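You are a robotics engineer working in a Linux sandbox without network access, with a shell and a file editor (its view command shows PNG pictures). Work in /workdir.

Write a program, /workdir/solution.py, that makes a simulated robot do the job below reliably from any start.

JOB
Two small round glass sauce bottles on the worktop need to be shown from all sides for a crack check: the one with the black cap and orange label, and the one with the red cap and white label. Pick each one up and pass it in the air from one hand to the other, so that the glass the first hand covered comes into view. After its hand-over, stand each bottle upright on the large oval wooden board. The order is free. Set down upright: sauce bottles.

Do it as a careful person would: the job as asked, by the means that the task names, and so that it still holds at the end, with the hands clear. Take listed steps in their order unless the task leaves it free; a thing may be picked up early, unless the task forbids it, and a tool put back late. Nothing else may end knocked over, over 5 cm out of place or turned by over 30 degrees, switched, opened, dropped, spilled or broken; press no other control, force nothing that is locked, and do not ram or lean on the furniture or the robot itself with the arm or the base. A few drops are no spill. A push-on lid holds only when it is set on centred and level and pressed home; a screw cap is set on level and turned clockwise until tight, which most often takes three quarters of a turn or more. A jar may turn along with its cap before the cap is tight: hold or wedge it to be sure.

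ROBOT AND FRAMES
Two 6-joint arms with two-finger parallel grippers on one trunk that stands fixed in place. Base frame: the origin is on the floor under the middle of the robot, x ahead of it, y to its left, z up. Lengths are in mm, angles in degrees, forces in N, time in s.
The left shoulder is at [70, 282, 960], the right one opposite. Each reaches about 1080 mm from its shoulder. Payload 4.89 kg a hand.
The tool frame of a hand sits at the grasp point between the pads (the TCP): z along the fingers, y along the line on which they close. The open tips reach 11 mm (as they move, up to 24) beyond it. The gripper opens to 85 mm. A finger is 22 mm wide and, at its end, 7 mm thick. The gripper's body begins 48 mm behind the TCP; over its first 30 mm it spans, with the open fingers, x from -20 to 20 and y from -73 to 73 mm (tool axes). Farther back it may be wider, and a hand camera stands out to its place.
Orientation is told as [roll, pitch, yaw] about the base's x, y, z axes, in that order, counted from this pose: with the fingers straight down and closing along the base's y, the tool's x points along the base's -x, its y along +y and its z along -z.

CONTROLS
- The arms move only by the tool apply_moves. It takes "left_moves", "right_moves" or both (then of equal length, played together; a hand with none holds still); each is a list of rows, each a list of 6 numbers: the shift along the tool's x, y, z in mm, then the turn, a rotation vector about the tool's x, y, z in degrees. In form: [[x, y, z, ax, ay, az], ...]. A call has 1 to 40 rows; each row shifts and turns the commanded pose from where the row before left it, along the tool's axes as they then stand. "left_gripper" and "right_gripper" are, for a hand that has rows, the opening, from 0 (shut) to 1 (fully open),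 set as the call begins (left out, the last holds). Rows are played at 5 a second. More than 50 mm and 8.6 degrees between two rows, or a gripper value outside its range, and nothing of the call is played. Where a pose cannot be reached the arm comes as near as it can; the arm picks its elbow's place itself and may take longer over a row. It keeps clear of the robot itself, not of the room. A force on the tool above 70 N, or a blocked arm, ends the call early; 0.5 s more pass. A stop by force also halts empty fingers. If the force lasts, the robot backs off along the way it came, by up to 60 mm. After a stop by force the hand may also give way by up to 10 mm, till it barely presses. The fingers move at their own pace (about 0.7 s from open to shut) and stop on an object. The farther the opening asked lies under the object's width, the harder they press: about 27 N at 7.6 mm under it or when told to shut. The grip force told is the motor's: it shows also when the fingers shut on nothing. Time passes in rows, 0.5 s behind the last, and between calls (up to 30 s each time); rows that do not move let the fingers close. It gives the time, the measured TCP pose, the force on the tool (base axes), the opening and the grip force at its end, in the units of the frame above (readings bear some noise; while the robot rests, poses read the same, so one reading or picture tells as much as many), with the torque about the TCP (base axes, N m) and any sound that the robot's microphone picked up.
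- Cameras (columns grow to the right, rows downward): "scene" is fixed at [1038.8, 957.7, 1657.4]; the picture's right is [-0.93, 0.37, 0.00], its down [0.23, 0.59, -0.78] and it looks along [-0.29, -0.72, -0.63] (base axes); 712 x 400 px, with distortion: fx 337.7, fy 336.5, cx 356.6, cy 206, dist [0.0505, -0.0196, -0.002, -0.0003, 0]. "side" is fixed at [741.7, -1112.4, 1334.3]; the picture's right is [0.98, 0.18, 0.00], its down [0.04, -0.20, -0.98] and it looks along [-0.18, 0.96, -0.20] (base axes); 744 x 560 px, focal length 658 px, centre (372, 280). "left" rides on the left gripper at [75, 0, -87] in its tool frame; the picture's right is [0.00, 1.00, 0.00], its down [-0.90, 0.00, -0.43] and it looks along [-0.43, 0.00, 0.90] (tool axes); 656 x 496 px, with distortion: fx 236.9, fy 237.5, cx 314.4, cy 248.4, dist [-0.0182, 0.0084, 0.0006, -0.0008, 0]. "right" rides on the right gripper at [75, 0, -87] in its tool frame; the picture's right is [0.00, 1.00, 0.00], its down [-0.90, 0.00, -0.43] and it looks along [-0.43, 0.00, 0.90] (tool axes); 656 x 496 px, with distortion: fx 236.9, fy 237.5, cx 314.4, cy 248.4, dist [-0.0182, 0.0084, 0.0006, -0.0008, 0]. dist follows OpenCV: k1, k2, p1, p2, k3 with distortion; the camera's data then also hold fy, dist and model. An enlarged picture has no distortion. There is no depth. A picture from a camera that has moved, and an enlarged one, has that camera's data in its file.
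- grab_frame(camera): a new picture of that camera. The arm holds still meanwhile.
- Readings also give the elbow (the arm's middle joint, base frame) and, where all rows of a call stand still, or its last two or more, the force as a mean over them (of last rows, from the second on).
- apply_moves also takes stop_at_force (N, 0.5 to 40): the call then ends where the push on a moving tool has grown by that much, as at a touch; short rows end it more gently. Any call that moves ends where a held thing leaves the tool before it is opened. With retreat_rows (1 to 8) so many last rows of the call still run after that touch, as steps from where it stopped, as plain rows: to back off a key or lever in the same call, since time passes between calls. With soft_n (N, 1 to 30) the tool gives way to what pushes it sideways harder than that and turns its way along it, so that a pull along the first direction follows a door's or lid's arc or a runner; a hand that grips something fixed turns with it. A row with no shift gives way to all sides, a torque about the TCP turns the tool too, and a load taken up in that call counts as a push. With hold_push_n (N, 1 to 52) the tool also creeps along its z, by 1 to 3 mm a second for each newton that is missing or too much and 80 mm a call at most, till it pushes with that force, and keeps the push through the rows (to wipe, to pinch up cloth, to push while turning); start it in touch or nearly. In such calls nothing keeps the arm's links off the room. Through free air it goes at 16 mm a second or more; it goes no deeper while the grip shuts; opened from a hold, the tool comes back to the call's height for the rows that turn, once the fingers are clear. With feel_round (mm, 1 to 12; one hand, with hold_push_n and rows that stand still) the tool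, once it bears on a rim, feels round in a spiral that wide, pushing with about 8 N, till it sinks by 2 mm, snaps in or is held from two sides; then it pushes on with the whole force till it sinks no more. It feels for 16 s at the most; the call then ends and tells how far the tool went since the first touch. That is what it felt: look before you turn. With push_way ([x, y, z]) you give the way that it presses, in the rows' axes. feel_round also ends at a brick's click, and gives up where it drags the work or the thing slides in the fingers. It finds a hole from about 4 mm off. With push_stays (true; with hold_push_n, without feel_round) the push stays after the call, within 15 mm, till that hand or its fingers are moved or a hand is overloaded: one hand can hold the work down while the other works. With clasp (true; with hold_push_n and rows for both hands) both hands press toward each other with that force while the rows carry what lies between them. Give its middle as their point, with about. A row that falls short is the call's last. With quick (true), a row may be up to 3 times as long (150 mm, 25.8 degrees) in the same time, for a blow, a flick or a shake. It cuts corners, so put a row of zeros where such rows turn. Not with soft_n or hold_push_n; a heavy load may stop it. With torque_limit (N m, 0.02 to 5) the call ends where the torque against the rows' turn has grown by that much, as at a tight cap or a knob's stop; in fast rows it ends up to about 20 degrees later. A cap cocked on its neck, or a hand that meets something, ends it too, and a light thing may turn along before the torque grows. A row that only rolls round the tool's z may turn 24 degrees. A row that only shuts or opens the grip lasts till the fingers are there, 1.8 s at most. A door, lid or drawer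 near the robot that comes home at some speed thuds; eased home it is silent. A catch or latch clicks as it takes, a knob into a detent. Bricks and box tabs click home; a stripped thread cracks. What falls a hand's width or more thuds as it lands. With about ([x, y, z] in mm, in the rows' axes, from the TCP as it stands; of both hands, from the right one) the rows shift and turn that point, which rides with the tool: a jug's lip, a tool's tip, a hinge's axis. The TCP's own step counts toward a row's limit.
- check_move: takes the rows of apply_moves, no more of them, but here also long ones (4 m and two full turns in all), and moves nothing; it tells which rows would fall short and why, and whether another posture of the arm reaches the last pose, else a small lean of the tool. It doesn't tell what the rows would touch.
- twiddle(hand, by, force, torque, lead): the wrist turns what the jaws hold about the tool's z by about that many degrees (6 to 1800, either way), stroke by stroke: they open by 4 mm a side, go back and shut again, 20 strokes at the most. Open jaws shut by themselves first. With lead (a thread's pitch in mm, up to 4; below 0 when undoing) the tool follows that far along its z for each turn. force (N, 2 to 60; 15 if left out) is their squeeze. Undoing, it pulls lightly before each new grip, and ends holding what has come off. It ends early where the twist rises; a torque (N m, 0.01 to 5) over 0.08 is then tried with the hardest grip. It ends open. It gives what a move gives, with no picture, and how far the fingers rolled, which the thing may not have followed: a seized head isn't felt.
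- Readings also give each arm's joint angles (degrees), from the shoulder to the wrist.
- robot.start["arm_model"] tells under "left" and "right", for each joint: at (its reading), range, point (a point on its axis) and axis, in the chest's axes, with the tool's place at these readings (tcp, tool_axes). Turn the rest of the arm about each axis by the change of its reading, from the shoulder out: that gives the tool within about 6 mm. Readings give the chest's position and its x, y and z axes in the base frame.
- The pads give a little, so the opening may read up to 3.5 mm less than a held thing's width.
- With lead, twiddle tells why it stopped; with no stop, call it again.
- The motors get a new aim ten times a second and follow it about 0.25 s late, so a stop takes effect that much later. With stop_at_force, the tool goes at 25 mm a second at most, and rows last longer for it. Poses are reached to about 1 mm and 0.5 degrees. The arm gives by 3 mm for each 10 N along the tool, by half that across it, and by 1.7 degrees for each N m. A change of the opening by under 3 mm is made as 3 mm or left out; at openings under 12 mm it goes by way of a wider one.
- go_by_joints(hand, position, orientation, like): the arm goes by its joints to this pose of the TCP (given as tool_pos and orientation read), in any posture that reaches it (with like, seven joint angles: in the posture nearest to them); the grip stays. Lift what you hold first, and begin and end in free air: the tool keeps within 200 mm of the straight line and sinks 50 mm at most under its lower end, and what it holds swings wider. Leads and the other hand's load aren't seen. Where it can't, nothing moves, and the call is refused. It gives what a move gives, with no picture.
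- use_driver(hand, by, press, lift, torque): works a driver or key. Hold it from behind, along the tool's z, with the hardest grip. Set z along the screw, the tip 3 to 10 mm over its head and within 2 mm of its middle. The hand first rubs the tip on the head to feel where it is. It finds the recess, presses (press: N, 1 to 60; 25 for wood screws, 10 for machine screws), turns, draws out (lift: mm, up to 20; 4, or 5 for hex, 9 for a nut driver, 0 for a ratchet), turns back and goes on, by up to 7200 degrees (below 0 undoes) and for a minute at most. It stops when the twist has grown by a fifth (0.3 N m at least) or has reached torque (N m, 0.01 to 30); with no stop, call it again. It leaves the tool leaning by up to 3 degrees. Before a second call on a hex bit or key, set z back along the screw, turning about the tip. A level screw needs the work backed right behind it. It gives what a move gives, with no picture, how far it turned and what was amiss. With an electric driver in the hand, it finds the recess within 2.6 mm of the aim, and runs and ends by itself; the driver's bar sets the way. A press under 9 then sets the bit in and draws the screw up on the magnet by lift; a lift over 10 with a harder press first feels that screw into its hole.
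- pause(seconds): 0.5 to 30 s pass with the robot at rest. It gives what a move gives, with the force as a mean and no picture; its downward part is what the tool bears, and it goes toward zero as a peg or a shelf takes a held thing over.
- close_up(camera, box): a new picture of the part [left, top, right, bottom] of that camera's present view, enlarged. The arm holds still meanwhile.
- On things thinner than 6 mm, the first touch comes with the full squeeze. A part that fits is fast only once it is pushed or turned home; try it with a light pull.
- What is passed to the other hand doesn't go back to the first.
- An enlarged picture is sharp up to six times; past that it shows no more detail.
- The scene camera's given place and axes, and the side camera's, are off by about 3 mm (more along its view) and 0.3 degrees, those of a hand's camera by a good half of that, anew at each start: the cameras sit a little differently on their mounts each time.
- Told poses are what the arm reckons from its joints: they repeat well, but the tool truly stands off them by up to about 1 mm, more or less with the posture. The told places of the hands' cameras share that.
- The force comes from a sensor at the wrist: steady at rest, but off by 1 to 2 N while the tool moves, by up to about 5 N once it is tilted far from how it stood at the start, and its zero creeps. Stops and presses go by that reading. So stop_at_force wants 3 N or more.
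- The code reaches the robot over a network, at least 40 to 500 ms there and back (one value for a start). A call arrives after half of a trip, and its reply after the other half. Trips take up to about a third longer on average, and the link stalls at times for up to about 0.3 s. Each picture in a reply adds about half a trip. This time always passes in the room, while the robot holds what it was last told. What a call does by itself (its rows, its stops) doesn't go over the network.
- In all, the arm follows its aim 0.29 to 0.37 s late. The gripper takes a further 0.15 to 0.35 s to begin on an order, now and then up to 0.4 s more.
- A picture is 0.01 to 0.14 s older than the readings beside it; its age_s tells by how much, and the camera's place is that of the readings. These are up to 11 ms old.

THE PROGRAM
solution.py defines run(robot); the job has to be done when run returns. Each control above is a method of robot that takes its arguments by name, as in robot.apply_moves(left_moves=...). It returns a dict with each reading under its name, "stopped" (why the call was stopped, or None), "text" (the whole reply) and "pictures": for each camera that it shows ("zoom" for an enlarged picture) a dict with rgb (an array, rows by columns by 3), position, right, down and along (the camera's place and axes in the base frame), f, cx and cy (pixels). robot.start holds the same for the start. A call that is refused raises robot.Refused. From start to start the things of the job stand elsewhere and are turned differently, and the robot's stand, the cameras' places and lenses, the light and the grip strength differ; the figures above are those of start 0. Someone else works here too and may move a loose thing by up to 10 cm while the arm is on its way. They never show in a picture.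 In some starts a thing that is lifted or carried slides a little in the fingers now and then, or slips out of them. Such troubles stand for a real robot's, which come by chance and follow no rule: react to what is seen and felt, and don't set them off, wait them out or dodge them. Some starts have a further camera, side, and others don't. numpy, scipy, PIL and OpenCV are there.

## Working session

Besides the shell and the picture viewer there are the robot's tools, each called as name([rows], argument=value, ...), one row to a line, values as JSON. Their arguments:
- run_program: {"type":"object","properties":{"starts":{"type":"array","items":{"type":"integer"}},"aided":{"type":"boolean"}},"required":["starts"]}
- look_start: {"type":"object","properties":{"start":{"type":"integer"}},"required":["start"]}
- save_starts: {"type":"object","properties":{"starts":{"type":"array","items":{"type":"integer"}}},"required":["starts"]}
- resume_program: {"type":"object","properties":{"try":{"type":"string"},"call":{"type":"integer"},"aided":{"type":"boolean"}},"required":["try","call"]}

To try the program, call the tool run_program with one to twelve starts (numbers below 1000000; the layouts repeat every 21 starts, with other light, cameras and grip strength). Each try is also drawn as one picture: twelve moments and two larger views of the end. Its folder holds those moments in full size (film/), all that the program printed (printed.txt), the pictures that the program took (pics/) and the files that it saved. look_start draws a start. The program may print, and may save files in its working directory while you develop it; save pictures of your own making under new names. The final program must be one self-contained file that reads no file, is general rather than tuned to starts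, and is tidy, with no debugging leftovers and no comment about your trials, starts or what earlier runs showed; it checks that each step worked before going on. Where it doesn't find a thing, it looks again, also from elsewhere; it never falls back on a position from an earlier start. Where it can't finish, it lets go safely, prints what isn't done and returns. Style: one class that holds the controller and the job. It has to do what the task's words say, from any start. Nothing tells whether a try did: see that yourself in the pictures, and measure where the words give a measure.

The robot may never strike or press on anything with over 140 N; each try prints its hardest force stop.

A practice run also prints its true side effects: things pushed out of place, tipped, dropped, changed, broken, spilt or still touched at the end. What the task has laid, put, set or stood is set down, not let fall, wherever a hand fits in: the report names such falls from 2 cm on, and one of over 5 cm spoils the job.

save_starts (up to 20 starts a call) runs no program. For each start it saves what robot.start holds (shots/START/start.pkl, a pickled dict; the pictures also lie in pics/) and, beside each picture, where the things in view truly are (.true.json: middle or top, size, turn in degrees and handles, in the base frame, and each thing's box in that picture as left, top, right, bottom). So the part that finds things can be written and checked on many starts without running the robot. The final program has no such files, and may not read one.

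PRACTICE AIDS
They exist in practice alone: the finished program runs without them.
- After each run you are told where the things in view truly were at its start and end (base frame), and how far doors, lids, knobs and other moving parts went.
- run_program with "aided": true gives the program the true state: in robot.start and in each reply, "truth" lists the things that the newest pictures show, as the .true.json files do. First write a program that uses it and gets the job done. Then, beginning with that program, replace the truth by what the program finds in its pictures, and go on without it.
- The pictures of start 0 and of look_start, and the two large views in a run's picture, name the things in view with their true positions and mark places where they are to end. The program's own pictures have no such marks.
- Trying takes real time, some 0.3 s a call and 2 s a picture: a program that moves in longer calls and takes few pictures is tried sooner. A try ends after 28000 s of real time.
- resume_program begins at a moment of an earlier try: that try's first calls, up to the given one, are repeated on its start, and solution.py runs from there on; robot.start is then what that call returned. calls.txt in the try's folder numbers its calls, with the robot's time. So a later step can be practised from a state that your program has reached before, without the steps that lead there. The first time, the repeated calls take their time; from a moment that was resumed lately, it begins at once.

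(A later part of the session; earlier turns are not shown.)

```bash
cd /workdir; ls runs/007_start3 runs/007_start19; cat runs/007_start19/log.txt | cut -c1-260
```

```text
runs/007_start19:
calls.txt
film
film.png
log.pkl
log.txt
pics
printed.txt
solution.py

runs/007_start3:
calls.txt
film
film.png
log.pkl
log.txt
pics
printed.txt
solution.py
1 3.6 go_by_joints/raise_cameras: br[915,-243,900]t0 ol[682,188,900]t0 ch[1050,-75,900]t0 | R[600,-400,1190] w85.1 f0 F[0,2,-3] | L[530,183,1155] w85.1 f0 F[0,0,0] 
2 8.1 go_by_joints/raise_cameras: br[915,-243,900]t0 ol[682,188,900]t0 ch[1050,-75,900]t0 | R[600,-400,1190] w85.1 f0 F[0,2,-3] | L[560,230,1200] w85.1 f0 F[0,-0,0] 
5 10.5 travel/survey: br[915,-243,900]t0 ol[682,188,900]t0 ch[1050,-75,900]t0 | R[620,-200,1189] w85.1 f0 F[1,1,-3] | L[560,230,1200] w85.1 f0 F[0,-0,0] 
6 12.8 travel/survey: br[915,-243,900]t0 ol[682,188,900]t0 ch[1050,-75,900]t0 | R[620,-200,1189] w85.1 f0 F[0,0,-3] | L[640,170,1200] w85.1 f0 F[-1,0,0] 
    board [683,181,2] 0.40
    fit red find_bottle/survey [1046,-72,899] lean [0,0] 2.49
    fit red find_bottle/survey [568,580,904] lean [0,0] 0.04
    fit red find_bottle/survey [565,433,898] lean [0,0] 0.11
    fit red survey [1045,-74,899] lean [0,0] 2.94
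    fit black find_bottle/survey [913,-242,898] lean [0,0] 2.24
    fit black find_bottle/survey [566,548,901] lean [0,0] 0.11
    fit black find_bottle/survey [565,540,899] lean [0,0] 0.14
    fit black survey [913,-242,897] lean [0,0] 2.99
14 23.0 travel/approach/pick: br[915,-243,900]t0 ol[682,188,900]t0 ch[1050,-75,900]t0 | R[743,-278,1026] w85.1 f0 F[0,2,-4] | L[640,170,1200] w85.1 f0 F[-0,0,0] 
    fit black find_bottle/find_again/approach [914,-242,896] lean [0,0] 3.02
    fit black find_bottle/find_again/approach [888,-205,903] lean [0,0] 0.93
17 25.0 grip/approach/pick: br[915,-243,900]t0 ol[682,188,900]t0 ch[1050,-75,900]t0 | R[744,-278,1026] w72.5 f0 F[0,2,-4] | L[639,170,1200] w85.1 f0 F[-1,0,0] 
18 27.3 approach/pick: br[915,-243,900]t0 ol[682,188,900]t0 ch[1050,-75,900]t0 | R[851,-255,990] w72.0 f0 F[-0,2,-4] | L[639,170,1200] w85.1 f0 F[-1,0,0] 
    fit black find_bottle/find_again/approach [914,-243,898] lean [0,0] 3.03
    fit black find_bottle/find_again/approach [923,-241,899] lean [0,0] 1.26
21 31.5 approach/pick: br[915,-243,900]t0 ol[682,188,900]t0 ch[1050,-75,900]t0 | R[912,-243,990] w72.0 f0 F[-0,2,-4] | L[639,170,1200] w85.1 f0 F[-1,0,0] 
    fit black find_bottle/find_again/approach [914,-242,898] lean [0,0] 1.72
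    fit black find_bottle/find_again/approach [1002,-290,900] lean [0,0] 0.03
24 34.4 grip/pick: br[915,-243,900]t0 ol[682,188,900]t0 ch[1050,-75,900]t0 | R[912,-243,990] w45.1 f43 F[0,2,-3] | L[639,170,1200] w85.1 f0 F[-0,0,0] 
25 35.9 pick: br[910,-244,930]t0 ol[682,188,900]t0 ch[1050,-75,900]t0 | R[906,-245,1020] w45.1 f43 F[0,2,-7] | L[640,170,1200] w85.1 f0 F[-1,0,0] 
    fit black check_hold/pick [919,-242,930] lean [-1,0] 2.51
27 38.1 pick: br[891,-248,968]t0 ol[682,188,900]t0 ch[1050,-75,900]t0 | R[887,-249,1058] w45.1 f43 F[1,2,-8] | L[640,170,1200] w85.1 f0 F[-0,0,0] 
    fit black check_hold/pick [901,-245,968] lean [-1,-0] 2.78
29 41.2 pick: br[747,-277,968]t0 ol[682,188,900]t0 ch[1050,-75,900]t0 | R[744,-278,1058] w45.1 f44 F[1,2,-8] | L[640,170,1200] w85.1 f0 F[-1,0,-0] 
30 46.0 travel/hand_over: br[698,4,967]t1 ol[682,188,900]t0 ch[1050,-75,900]t0 | R[696,1,1057] w45.1 f43 F[-2,3,-8] | L[640,170,1200] w85.1 f0 F[-1,0,0] 
31 46.9 grip/hand_over: br[698,4,967]t1 ol[682,188,900]t0 ch[1050,-75,900]t0 | R[696,1,1058] w45.1 f43 F[-2,3,-8] | L[640,170,1200] w85.1 f0 F[-1,0,-0] 
32 48.9 travel/hand_over: br[698,4,968]t1 ol[682,188,900]t0 ch[1050,-75,900]t0 | R[696,1,1058] w45.1 f44 F[-2,3,-9] | L[636,124,1060] w85.1 f0 F[0,0,1] 
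    fit black check_hold/hand_over [699,3,966] lean [-0,1] 2.37
35 52.6 hand_over: br[698,4,967]t1 ol[682,188,900]t0 ch[1050,-75,900]t0 | R[696,1,1058] w45.1 f43 F[-2,3,-8] | L[698,4,1009] w85.1 f0 F[0,1,1] 
36 55.0 grip/hand_over: br[698,4,967]t0 ol[682,188,900]t0 ch[1050,-75,900]t0 | R[696,1,1057] w45.1 f43 F[-1,3,-9] | L[698,5,1009] w45.6 f40 F[-1,1,1] 
37 57.2 grip/release/hand_over: br[699,4,967]t0 ol[682,188,900]t0 ch[1050,-75,900]t0 | R[697,1,1057] w85.1 f0 F[-1,3,-4] | L[698,4,1008] w45.6 f41 F[-1,1,1] 
38 59.5 withdraw/release/hand_over: br[699,3,967]t0 ol[682,188,900]t0 ch[1050,-75,900]t0 | R[638,-103,1074] w85.1 f0 F[-1,4,-5] | L[698,4,1008] w45.6 f41 F[-0,0,0] 
    fit black check_hold/hand_over [699,5,965] lean [0,2] 2.74
    board [697,179,4] 0.26
43 64.9 travel/stand_on_board: br[738,256,969]t0 ol[682,188,900]t0 ch[1050,-75,900]t0 | R[639,-103,1074] w85.1 f0 F[-2,4,-5] | L[738,257,1010] w45.6 f41 F[-0,-1,-0] 
    fit black check_hold/stand_on_board [739,261,966] lean [-0,-0] 2.72
45 66.7 stand_on_board: br[738,258,943]t0 ol[682,188,900]t0 ch[1050,-75,900]t0 | R[639,-103,1074] w85.1 f0 F[-2,4,-5] | L[737,258,985] w45.6 f41 F[-0,-0,0] 
46 68.7 lower/stand_on_board: br[739,257,926]t0 ol[682,188,900]t0 ch[1050,-75,900]t0 | R[639,-103,1074] w85.1 f0 F[-2,4,-5] | L[738,258,968] w45.6 f40 F[-0,-1,0] ['stopped in row 7 (left hand): the force on the tool changed by as much as was asked; the command
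47 70.2 grip/release/stand_on_board: br[739,257,926]t0 ol[682,188,900]t0 ch[1050,-75,900]t0 | R[639,-103,1074] w85.1 f0 F[-1,4,-5] | L[737,258,968] w84.8 f0 F[-0,-0,0] 
48 72.5 withdraw/release/stand_on_board: br[739,257,926]t0 ol[682,188,900]t0 ch[1050,-75,900]t0 | R[639,-103,1074] w85.1 f0 F[-1,4,-5] | L[628,284,1013] w84.8 f0 F[-0,-0,-0] 
    fit black find_bottle/find_again/stand_on_board [737,259,922] lean [0,0] 3.36
    fit black find_bottle/find_again/stand_on_board [726,226,927] lean [0,0] 0.38
51 76.2 travel/survey: br[739,257,926]t0 ol[682,188,900]t0 ch[1050,-75,900]t0 | R[600,-400,1190] w85.1 f0 F[-0,2,-3] | L[628,284,1013] w84.8 f0 F[0,-1,-0] 
52 78.5 travel/survey: br[739,257,926]t0 ol[682,188,900]t0 ch[1050,-75,900]t0 | R[600,-400,1191] w85.1 f0 F[-0,2,-2] | L[560,230,1199] w84.8 f0 F[-0,-0,-1] 
55 80.9 travel/survey: br[739,257,926]t0 ol[682,188,900]t0 ch[1050,-75,900]t0 | R[620,-200,1189] w85.1 f0 F[0,1,-3] | L[560,230,1199] w84.8 f0 F[-0,-0,-0] 
56 83.3 travel/survey: br[739,257,926]t0 ol[682,188,900]t0 ch[1050,-75,900]t0 | R[620,-200,1190] w85.1 f0 F[0,1,-3] | L[640,170,1200] w84.8 f0 F[-0,0,0] 
    board [684,180,2] 0.40
    fit red find_bottle/survey [1045,-72,900] lean [0,0] 2.50
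    fit red find_bottle/survey [736,260,928] lean [0,0] 1.21
    fit red find_bottle/survey [571,596,903] lean [0,0] 0.02
    fit red survey [1045,-73,898] lean [0,0] 2.91
    fit black find_bottle/survey [736,259,926] lean [0,0] 2.76
    fit black find_bottle/survey [568,549,902] lean [0,0] 0.10
    fit black find_bottle/survey [745,261,922] lean [0,0] 0.97
    fit black survey [735,259,925] lean [0,0] 3.00
64 96.8 travel/approach/pick: br[739,257,926]t0 ol[682,188,900]t0 ch[1050,-75,900]t0 | R[882,-132,1012] w85.1 f0 F[-1,3,-5] | L[640,170,1200] w84.8 f0 F[-0,0,1] 
    fit red find_bottle/find_again/approach [1047,-74,898] lean [0,0] 3.41
    fit red find_bottle/find_again/approach [1158,-76,904] lean [0,0] 0.05
67 99.4 grip/approach/pick: br[739,257,926]t0 ol[682,188,900]t0 ch[1050,-75,900]t0 | R[882,-132,1012] w76.4 f0 F[-0,2,-5] | L[640,170,1200] w84.8 f0 F[-1,0,0] 
68 101.7 approach/pick: br[739,257,926]t0 ol[682,188,900]t0 ch[1050,-75,900]t0 | R[985,-96,978] w76.4 f0 F[-0,3,-5] | L[640,170,1200] w84.8 f0 F[-0,0,0] 
    fit red find_bottle/find_again/approach [1047,-74,898] lean [0,0] 2.91
    fit red find_bottle/find_again/approach [1142,-68,898] lean [0,0] 0.04
71 105.9 approach/pick: br[739,257,926]t0 ol[682,188,900]t0 ch[1050,-75,900]t0 | R[1045,-76,978] w76.4 f0 F[-0,2,-5] | L[640,170,1200] w84.8 f0 F[-0,0,0] 
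    fit red find_bottle/find_again/approach [1048,-75,898] lean [0,0] 2.22
    fit red find_bottle/find_again/approach [1141,-74,897] lean [0,0] 0.45
74 108.8 grip/pick: br[739,257,926]t0 ol[682,188,900]t0 ch[1050,-74,900]t0 | R[1044,-75,978] w48.7 f43 F[0,2,-5] | L[640,170,1200] w84.8 f0 F[-1,0,0] 
75 110.3 pick: br[739,257,926]t0 ol[682,188,900]t0 ch[1048,-74,912]t1 | R[1040,-77,1008] w49.3 f44 F[-0,2,-8] | L[640,170,1200] w84.8 f0 F[-0,0,-0] 
    fit red check_hold/pick [1032,-77,907] lean [9,3] 2.07
!!! RuntimeError: the chilli sauce bottle has slid down in the right hand
77 112.4 lower/let_go/let_go: br[739,257,926]t0 ol[682,188,900]t0 ch[1048,-74,900]t1 | R[1040,-77,996] w49.3 f44 F[0,2,-7] | L[640,170,1200] w84.8 f0 F[-0,0,0] ['stopped in row 6 (right hand): the force on the tool changed by as much as was asked; the commande
78 113.9 grip/release/let_go/let_go: br[739,257,926]t0 ol[682,188,900]t0 ch[1042,-65,900]t0 | R[1040,-77,996] w85.1 f0 F[0,3,-5] | L[640,170,1200] w84.8 f0 F[-0,0,-0] 
79 116.2 withdraw/release/let_go: br[739,257,926]t0 ol[682,188,900]t0 ch[1042,-65,900]t0 | R[926,-117,1004] w85.1 f0 F[1,3,-4] | L[640,170,1200] w84.8 f0 F[-0,0,-0] 
80 120.4 travel/survey: br[739,257,926]t0 ol[682,188,900]t0 ch[1042,-65,900]t0 | R[600,-399,1189] w85.1 f0 F[-0,2,-3] | L[640,170,1200] w84.8 f0 F[-0,0,-0] 
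81 122.8 travel/survey: br[739,257,926]t0 ol[682,188,900]t0 ch[1042,-65,900]t0 | R[600,-399,1189] w85.1 f0 F[0,2,-3] | L[560,230,1201] w84.8 f0 F[0,-0,-0] 
84 125.2 travel/survey: br[739,257,926]t0 ol[682,188,900]t0 ch[1042,-65,900]t0 | R[620,-200,1189] w85.1 f0 F[0,1,-2] | L[560,230,1201] w84.8 f0 F[-0,0,0] 
85 127.6 travel/survey: br[739,257,926]t0 ol[682,188,900]t0 ch[1042,-65,900]t0 | R[620,-200,1189] w85.1 f0 F[0,1,-2] | L[640,170,1199] w84.8 f0 F[-0,0,0] 
    board [684,181,1] 0.40
    fit red find_bottle/survey [1038,-62,900] lean [0,0] 2.31
    fit red find_bottle/survey [737,260,929] lean [0,0] 1.06
    fit red find_bottle/survey [569,586,901] lean [0,0] 0.04
    fit red survey [1038,-63,898] lean [0,0] 2.75
    fit black find_bottle/survey [736,258,926] lean [0,0] 2.67
    fit black find_bottle/survey [567,555,900] lean [0,0] 0.12
    fit black find_bottle/survey [745,260,922] lean [0,0] 1.03
    fit black survey [736,259,925] lean [0,0] 3.00
93 137.7 travel/approach/pick: br[739,257,926]t0 ol[682,188,900]t0 ch[1042,-65,900]t0 | R[875,-122,1013] w85.1 f0 F[-0,2,-5] | L[640,170,1199] w84.8 f0 F[-1,0,0] 
    fit red find_bottle/find_again/approach [1040,-63,898] lean [0,0] 3.25
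    fit red find_bottle/find_again/approach [1151,-72,896] lean [0,0] 0.30
96 140.2 grip/approach/pick: br[739,257,926]t0 ol[682,188,900]t0 ch[1042,-65,900]t0 | R[875,-122,1013] w75.9 f0 F[0,3,-4] | L[640,170,1199] w84.8 f0 F[-0,-0,0] 
97 142.5 approach/pick: br[739,257,926]t0 ol[682,188,900]t0 ch[1042,-65,900]t0 | R[978,-85,978] w75.9 f0 F[0,3,-4] | L[640,170,1199] w84.8 f0 F[-1,0,0] 
    fit red find_bottle/find_again/approach [1039,-63,898] lean [0,0] 2.78
    fit red find_bottle/find_again/approach [1145,-77,896] lean [0,0] 0.04
100 146.6 approach/pick: br[739,257,926]t0 ol[682,188,900]t0 ch[1042,-65,900]t0 | R[1036,-65,978] w75.9 f0 F[-0,2,-5] | L[640,170,1199] w84.8 f0 F[-0,0,0] 
    fit red find_bottle/find_again/approach [1041,-64,898] lean [0,0] 2.07
    fit red find_bottle/find_again/approach [1142,-67,898] lean [0,0] -0.13
103 149.8 grip/pick: br[739,257,926]t0 ol[682,188,900]t0 ch[1042,-63,900]t0 | R[1036,-64,978] w49.6 f44 F[-0,1,-5] | L[640,170,1199] w84.8 f0 F[-1,0,0] 
104 151.3 pick: br[739,257,926]t0 ol[682,188,900]t0 ch[1038,-64,930]t0 | R[1032,-66,1008] w49.6 f43 F[-0,2,-8] | L[640,170,1199] w84.8 f0 F[-1,0,0] 
    fit red check_hold/pick [1036,-61,928] lean [1,-1] 2.48
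106 153.5 pick: br[739,257,926]t0 ol[682,188,900]t0 ch[1019,-71,968]t0 | R[1013,-73,1046] w49.6 f44 F[0,3,-8] | L[640,170,1199] w84.8 f0 F[-0,0,0] 
    fit red check_hold/pick [1017,-69,967] lean [1,-0] 2.73
108 158.3 pick: br[739,257,926]t0 ol[682,188,900]t0 ch[772,-162,967]t0 | R[767,-163,1046] w48.7 f41 F[-0,2,-9] | L[640,170,1199] w84.8 f0 F[-0,0,0] 
109 162.5 travel/hand_over: br[739,257,926]t0 ol[682,188,900]t0 ch[664,12,967]t0 | R[661,8,1046] w48.7 f41 F[-1,3,-8] | L[640,170,1199] w84.8 f0 F[-0,-0,0] 
110 163.4 grip/hand_over: br[739,257,926]t0 ol[682,188,900]t0 ch[664,12,967]t0 | R[661,8,1046] w48.7 f40 F[-1,3,-9] | L[640,170,1199] w84.8 f0 F[-1,0,0] 
111 165.5 travel/hand_over: br[739,257,926]t0 ol[682,188,900]t0 ch[664,12,967]t0 | R[661,8,1046] w48.7 f41 F[-1,3,-9] | L[596,122,1051] w84.8 f0 F[0,0,1] 
    fit red check_hold/hand_over [665,12,965] lean [-0,1] 2.90
114 169.1 hand_over: br[739,257,926]t0 ol[682,188,900]t0 ch[664,12,968]t0 | R[661,8,1046] w48.7 f41 F[-1,3,-9] | L[664,11,1000] w84.8 f0 F[-0,0,0] 
115 171.4 grip/hand_over: br[739,257,926]t0 ol[682,188,900]t0 ch[664,12,968]t0 | R[661,8,1046] w48.7 f41 F[-2,2,-8] | L[664,12,1000] w49.3 f44 F[0,1,1] 
116 172.9 grip/release/hand_over: br[739,257,926]t0 ol[682,188,900]t0 ch[663,12,967]t0 | R[661,8,1047] w84.8 f0 F[-0,3,-2] | L[664,12,999] w49.3 f44 F[-1,1,0] 
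117 175.3 withdraw/release/hand_over: br[739,257,926]t0 ol[682,188,900]t0 ch[664,12,967]t0 | R[603,-97,1055] w84.8 f0 F[-2,4,-5] | L[664,12,999] w49.3 f43 F[-0,0,0] 
    fit red check_hold/hand_over [662,15,964] lean [1,1] 2.21
    board [693,178,2] 0.26
122 179.6 travel/stand_on_board: br[739,257,926]t0 ol[682,188,900]t0 ch[684,90,968]t0 | R[603,-98,1055] w84.8 f0 F[-1,4,-4] | L[685,90,1001] w49.3 f44 F[-1,-1,0] 
    fit red check_hold/stand_on_board [682,95,966] lean [1,1] 2.37
124 181.4 stand_on_board: br[739,257,926]t0 ol[682,188,900]t0 ch[684,90,944]t1 | R[603,-97,1055] w84.8 f0 F[-1,4,-5] | L[684,90,976] w49.3 f43 F[-0,-0,1] 
125 183.4 lower/stand_on_board: br[739,257,926]t0 ol[682,188,900]t0 ch[684,90,926]t0 | R[603,-98,1055] w84.8 f0 F[-1,4,-4] | L[685,90,958] w49.3 f44 F[-0,0,2] ['stopped in row 7 (left hand): the force on the tool changed by as much as was asked; the commanded 
126 184.9 grip/release/stand_on_board: br[739,257,926]t0 ol[682,188,900]t0 ch[685,90,926]t0 | R[603,-98,1055] w84.8 f0 F[-1,4,-4] | L[685,90,958] w85.1 f0 F[-0,0,1] 
127 187.2 withdraw/release/stand_on_board: br[739,257,926]t0 ol[682,188,900]t0 ch[685,90,926]t0 | R[603,-97,1055] w84.8 f0 F[-1,5,-4] | L[586,142,1003] w85.1 f0 F[0,-0,0] 
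    fit red find_bottle/find_again/stand_on_board [683,92,924] lean [0,0] 3.58
    fit red find_bottle/find_again/stand_on_board [679,85,925] lean [0,0] 1.64
130 191.1 travel/survey: br[739,257,926]t0 ol[682,188,900]t0 ch[685,90,926]t0 | R[600,-400,1190] w84.8 f0 F[-0,2,-3] | L[586,142,1003] w85.1 f0 F[0,-1,0] 
131 193.4 travel/survey: br[739,257,926]t0 ol[682,188,900]t0 ch[685,90,926]t0 | R[600,-400,1190] w84.8 f0 F[0,2,-3] | L[559,231,1200] w85.1 f0 F[-1,-1,-1] 
134 195.8 travel/survey: br[739,257,926]t0 ol[682,188,900]t0 ch[685,90,926]t0 | R[620,-200,1189] w84.8 f0 F[1,1,-3] | L[559,231,1200] w85.1 f0 F[-0,-1,-1] 
135 198.2 travel/survey: br[739,257,926]t0 ol[682,188,900]t0 ch[685,90,926]t0 | R[620,-200,1189] w84.8 f0 F[1,0,-2] | L[640,170,1199] w85.1 f0 F[-1,0,0] 
    board [684,183,3] 0.40
    fit red find_bottle/survey [682,92,925] lean [0,0] 2.70
    fit red find_bottle/survey [735,260,930] lean [0,0] 0.56
    fit red find_bottle/survey [571,590,901] lean [0,0] 0.01
    fit red survey [682,92,924] lean [0,0] 3.21
    fit black find_bottle/survey [736,259,927] lean [0,0] 2.08
    fit black find_bottle/survey [1132,-90,898] lean [0,0] 1.02
    fit black find_bottle/survey [1123,-117,904] lean [0,0] 0.87
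    fit black survey [736,259,925] lean [0,0] 2.40
```

View /workdir/runs/007_start19/film.png

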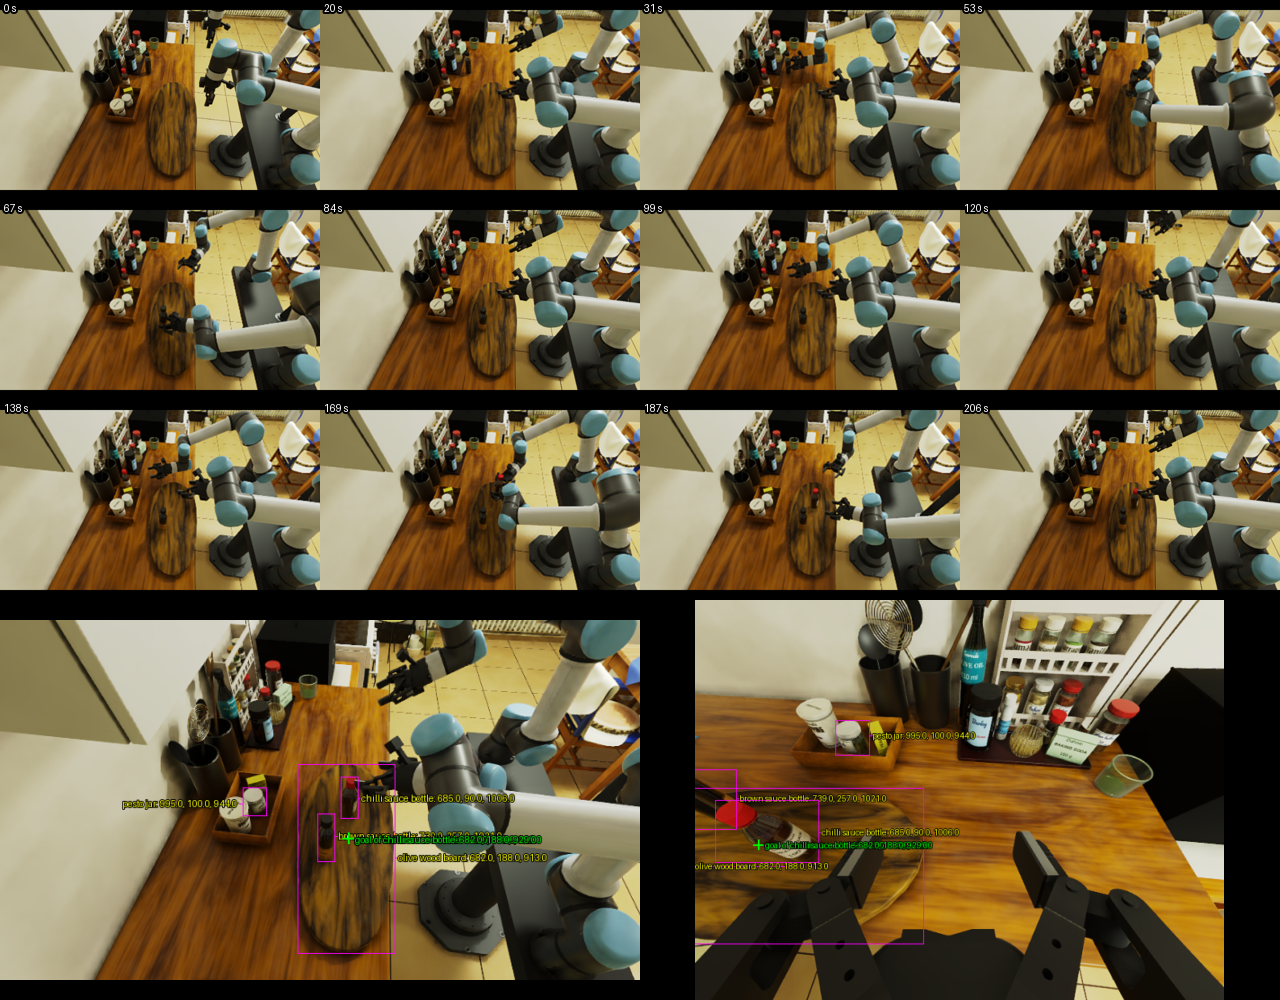

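run_program(starts=[10,14,20,4,6,13,18,7], aided=true)

```text
start 10: the program ran to its end; ended at 169 s after 113 calls; force stops 0; side effects: none; picture: runs/008_start10/film.png
truly, at the start (base frame, mm): brown sauce bottle middle [887.0, -156.0, 995.0], turned -125.0 degrees; olive wood board middle [750.0, 230.0, 913.0], turned -177.0 degrees; chilli sauce bottle middle [1011.0, -67.0, 980.0], turned -24.0 degrees
truly, at the end (base frame, mm): brown sauce bottle middle [800.0, 312.0, 1021.0], turned -34.0 degrees; olive wood board middle [750.0, 230.0, 913.0], turned -177.0 degrees; chilli sauce bottle middle [744.0, 145.0, 1006.0], turned 50.0 degrees; pesto jar middle [995.0, 100.0, 944.0], turned -120.0 degrees
chilli sauce bottle: handed over and standing on the board
brown sauce bottle: handed over and standing on the board

start 14: the program ran to its end; ended at 183 s after 114 calls; force stops 0; side effects: none; picture: runs/008_start14/film.png
truly, at the start (base frame, mm): brown sauce bottle middle [870.0, -194.0, 995.0], turned 29.0 degrees; olive wood board middle [750.0, 230.0, 913.0], turned -177.0 degrees; chilli sauce bottle middle [998.0, -107.0, 980.0], turned -114.0 degrees
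truly, at the end (base frame, mm): brown sauce bottle middle [792.0, 305.0, 1021.0], turned 125.0 degrees; olive wood board middle [750.0, 230.0, 913.0], turned -177.0 degrees; chilli sauce bottle middle [740.0, 146.0, 1006.0], turned -27.0 degrees; pesto jar middle [995.0, 100.0, 944.0], turned -120.0 degrees
chilli sauce bottle: handed over and standing on the board
brown sauce bottle: handed over and standing on the board

start 20: the program ran to its end; ended at 160 s after 113 calls; force stops 0; side effects: none; picture: runs/008_start20/film.png
truly, at the start (base frame, mm): brown sauce bottle middle [1006.0, -117.0, 995.0], turned 176.0 degrees; olive wood board middle [750.0, 230.0, 913.0], turned -177.0 degrees; chilli sauce bottle middle [885.0, -212.0, 980.0], turned -77.0 degrees
truly, at the end (base frame, mm): brown sauce bottle middle [744.0, 136.0, 1021.0], turned -108.0 degrees; olive wood board middle [750.0, 230.0, 913.0], turned -177.0 degrees; chilli sauce bottle middle [799.0, 294.0, 1006.0], turned 17.0 degrees; pesto jar middle [995.0, 100.0, 944.0], turned -120.0 degrees
chilli sauce bottle: handed over and standing on the board
brown sauce bottle: handed over and standing on the board

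start 4: the program ran to its end; ended at 178 s after 113 calls; force stops 0; side effects: none; picture: runs/008_start4/film.png
truly, at the start (base frame, mm): brown sauce bottle middle [966.0, -395.0, 995.0], turned 140.0 degrees; olive wood board middle [748.0, -18.0, 913.0], turned -2.0 degrees; chilli sauce bottle middle [1018.0, -151.0, 980.0], turned 97.0 degrees
truly, at the end (base frame, mm): brown sauce bottle middle [806.0, 50.0, 1021.0], turned -129.0 degrees; olive wood board middle [748.0, -18.0, 913.0], turned -2.0 degrees; chilli sauce bottle middle [731.0, -99.0, 1006.0], turned 164.0 degrees
chilli sauce bottle: handed over and standing on the board
brown sauce bottle: handed over and standing on the board

start 6: the program ran to its end; ended at 205 s after 142 calls; force stops 0; side effects: none; picture: runs/008_start6/film.png
truly, at the start (base frame, mm): brown sauce bottle middle [1067.0, -201.0, 995.0], turned -148.0 degrees; olive wood board middle [800.0, 180.0, 913.0], turned -177.0 degrees; chilli sauce bottle middle [991.0, -201.0, 980.0], turned 85.0 degrees
truly, at the end (base frame, mm): brown sauce bottle middle [794.0, 84.0, 1021.0], turned -70.0 degrees; olive wood board middle [800.0, 180.0, 913.0], turned -177.0 degrees; chilli sauce bottle middle [846.0, 252.0, 1006.0], turned -176.0 degrees
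Starting over, as the chilli sauce bottle has slid down in the right hand.
chilli sauce bottle: handed over and standing on the board
brown sauce bottle: handed over and standing on the board

start 13: the program ran to its end; ended at 170 s after 116 calls; force stops 0; side effects: none; picture: runs/008_start13/film.png
truly, at the start (base frame, mm): brown sauce bottle middle [882.0, -114.0, 995.0], turned -77.0 degrees; olive wood board middle [750.0, 280.0, 913.0], turned -177.0 degrees; chilli sauce bottle middle [961.0, -97.0, 980.0], turned -91.0 degrees
truly, at the end (base frame, mm): brown sauce bottle middle [796.0, 358.0, 1021.0], turned 18.0 degrees; olive wood board middle [750.0, 280.0, 913.0], turned -177.0 degrees; chilli sauce bottle middle [750.0, 193.0, 1006.0], turned -8.0 degrees; pesto jar middle [995.0, 150.0, 944.0], turned -120.0 degrees
chilli sauce bottle: handed over and standing on the board
brown sauce bottle: handed over and standing on the board

start 18: the program ran to its end; ended at 161 s after 113 calls; force stops 0; side effects: none; picture: runs/008_start18/film.png
truly, at the start (base frame, mm): brown sauce bottle middle [961.0, -167.0, 995.0], turned 103.0 degrees; olive wood board middle [750.0, 180.0, 913.0], turned -177.0 degrees; chilli sauce bottle middle [935.0, -239.0, 980.0], turned 161.0 degrees
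truly, at the end (base frame, mm): brown sauce bottle middle [743.0, 41.0, 1021.0], turned 179.0 degrees; olive wood board middle [750.0, 180.0, 913.0], turned -177.0 degrees; chilli sauce bottle middle [794.0, 237.0, 1006.0], turned -128.0 degrees
chilli sauce bottle: handed over and standing on the board
brown sauce bottle: handed over and standing on the board

start 7: the program ran to its end; ended at 169 s after 113 calls; force stops 0; side effects: none; picture: runs/008_start7/film.png
truly, at the start (base frame, mm): brown sauce bottle middle [934.0, -226.0, 995.0], turned 140.0 degrees; olive wood board middle [750.0, 180.0, 913.0], turned -177.0 degrees; chilli sauce bottle middle [1017.0, -142.0, 980.0], turned -72.0 degrees
truly, at the end (base frame, mm): brown sauce bottle middle [795.0, 251.0, 1021.0], turned -123.0 degrees; olive wood board middle [750.0, 180.0, 913.0], turned -177.0 degrees; chilli sauce bottle middle [748.0, 95.0, 1006.0], turned 3.0 degrees
chilli sauce bottle: handed over and standing on the board
brown sauce bottle: handed over and standing on the board
```

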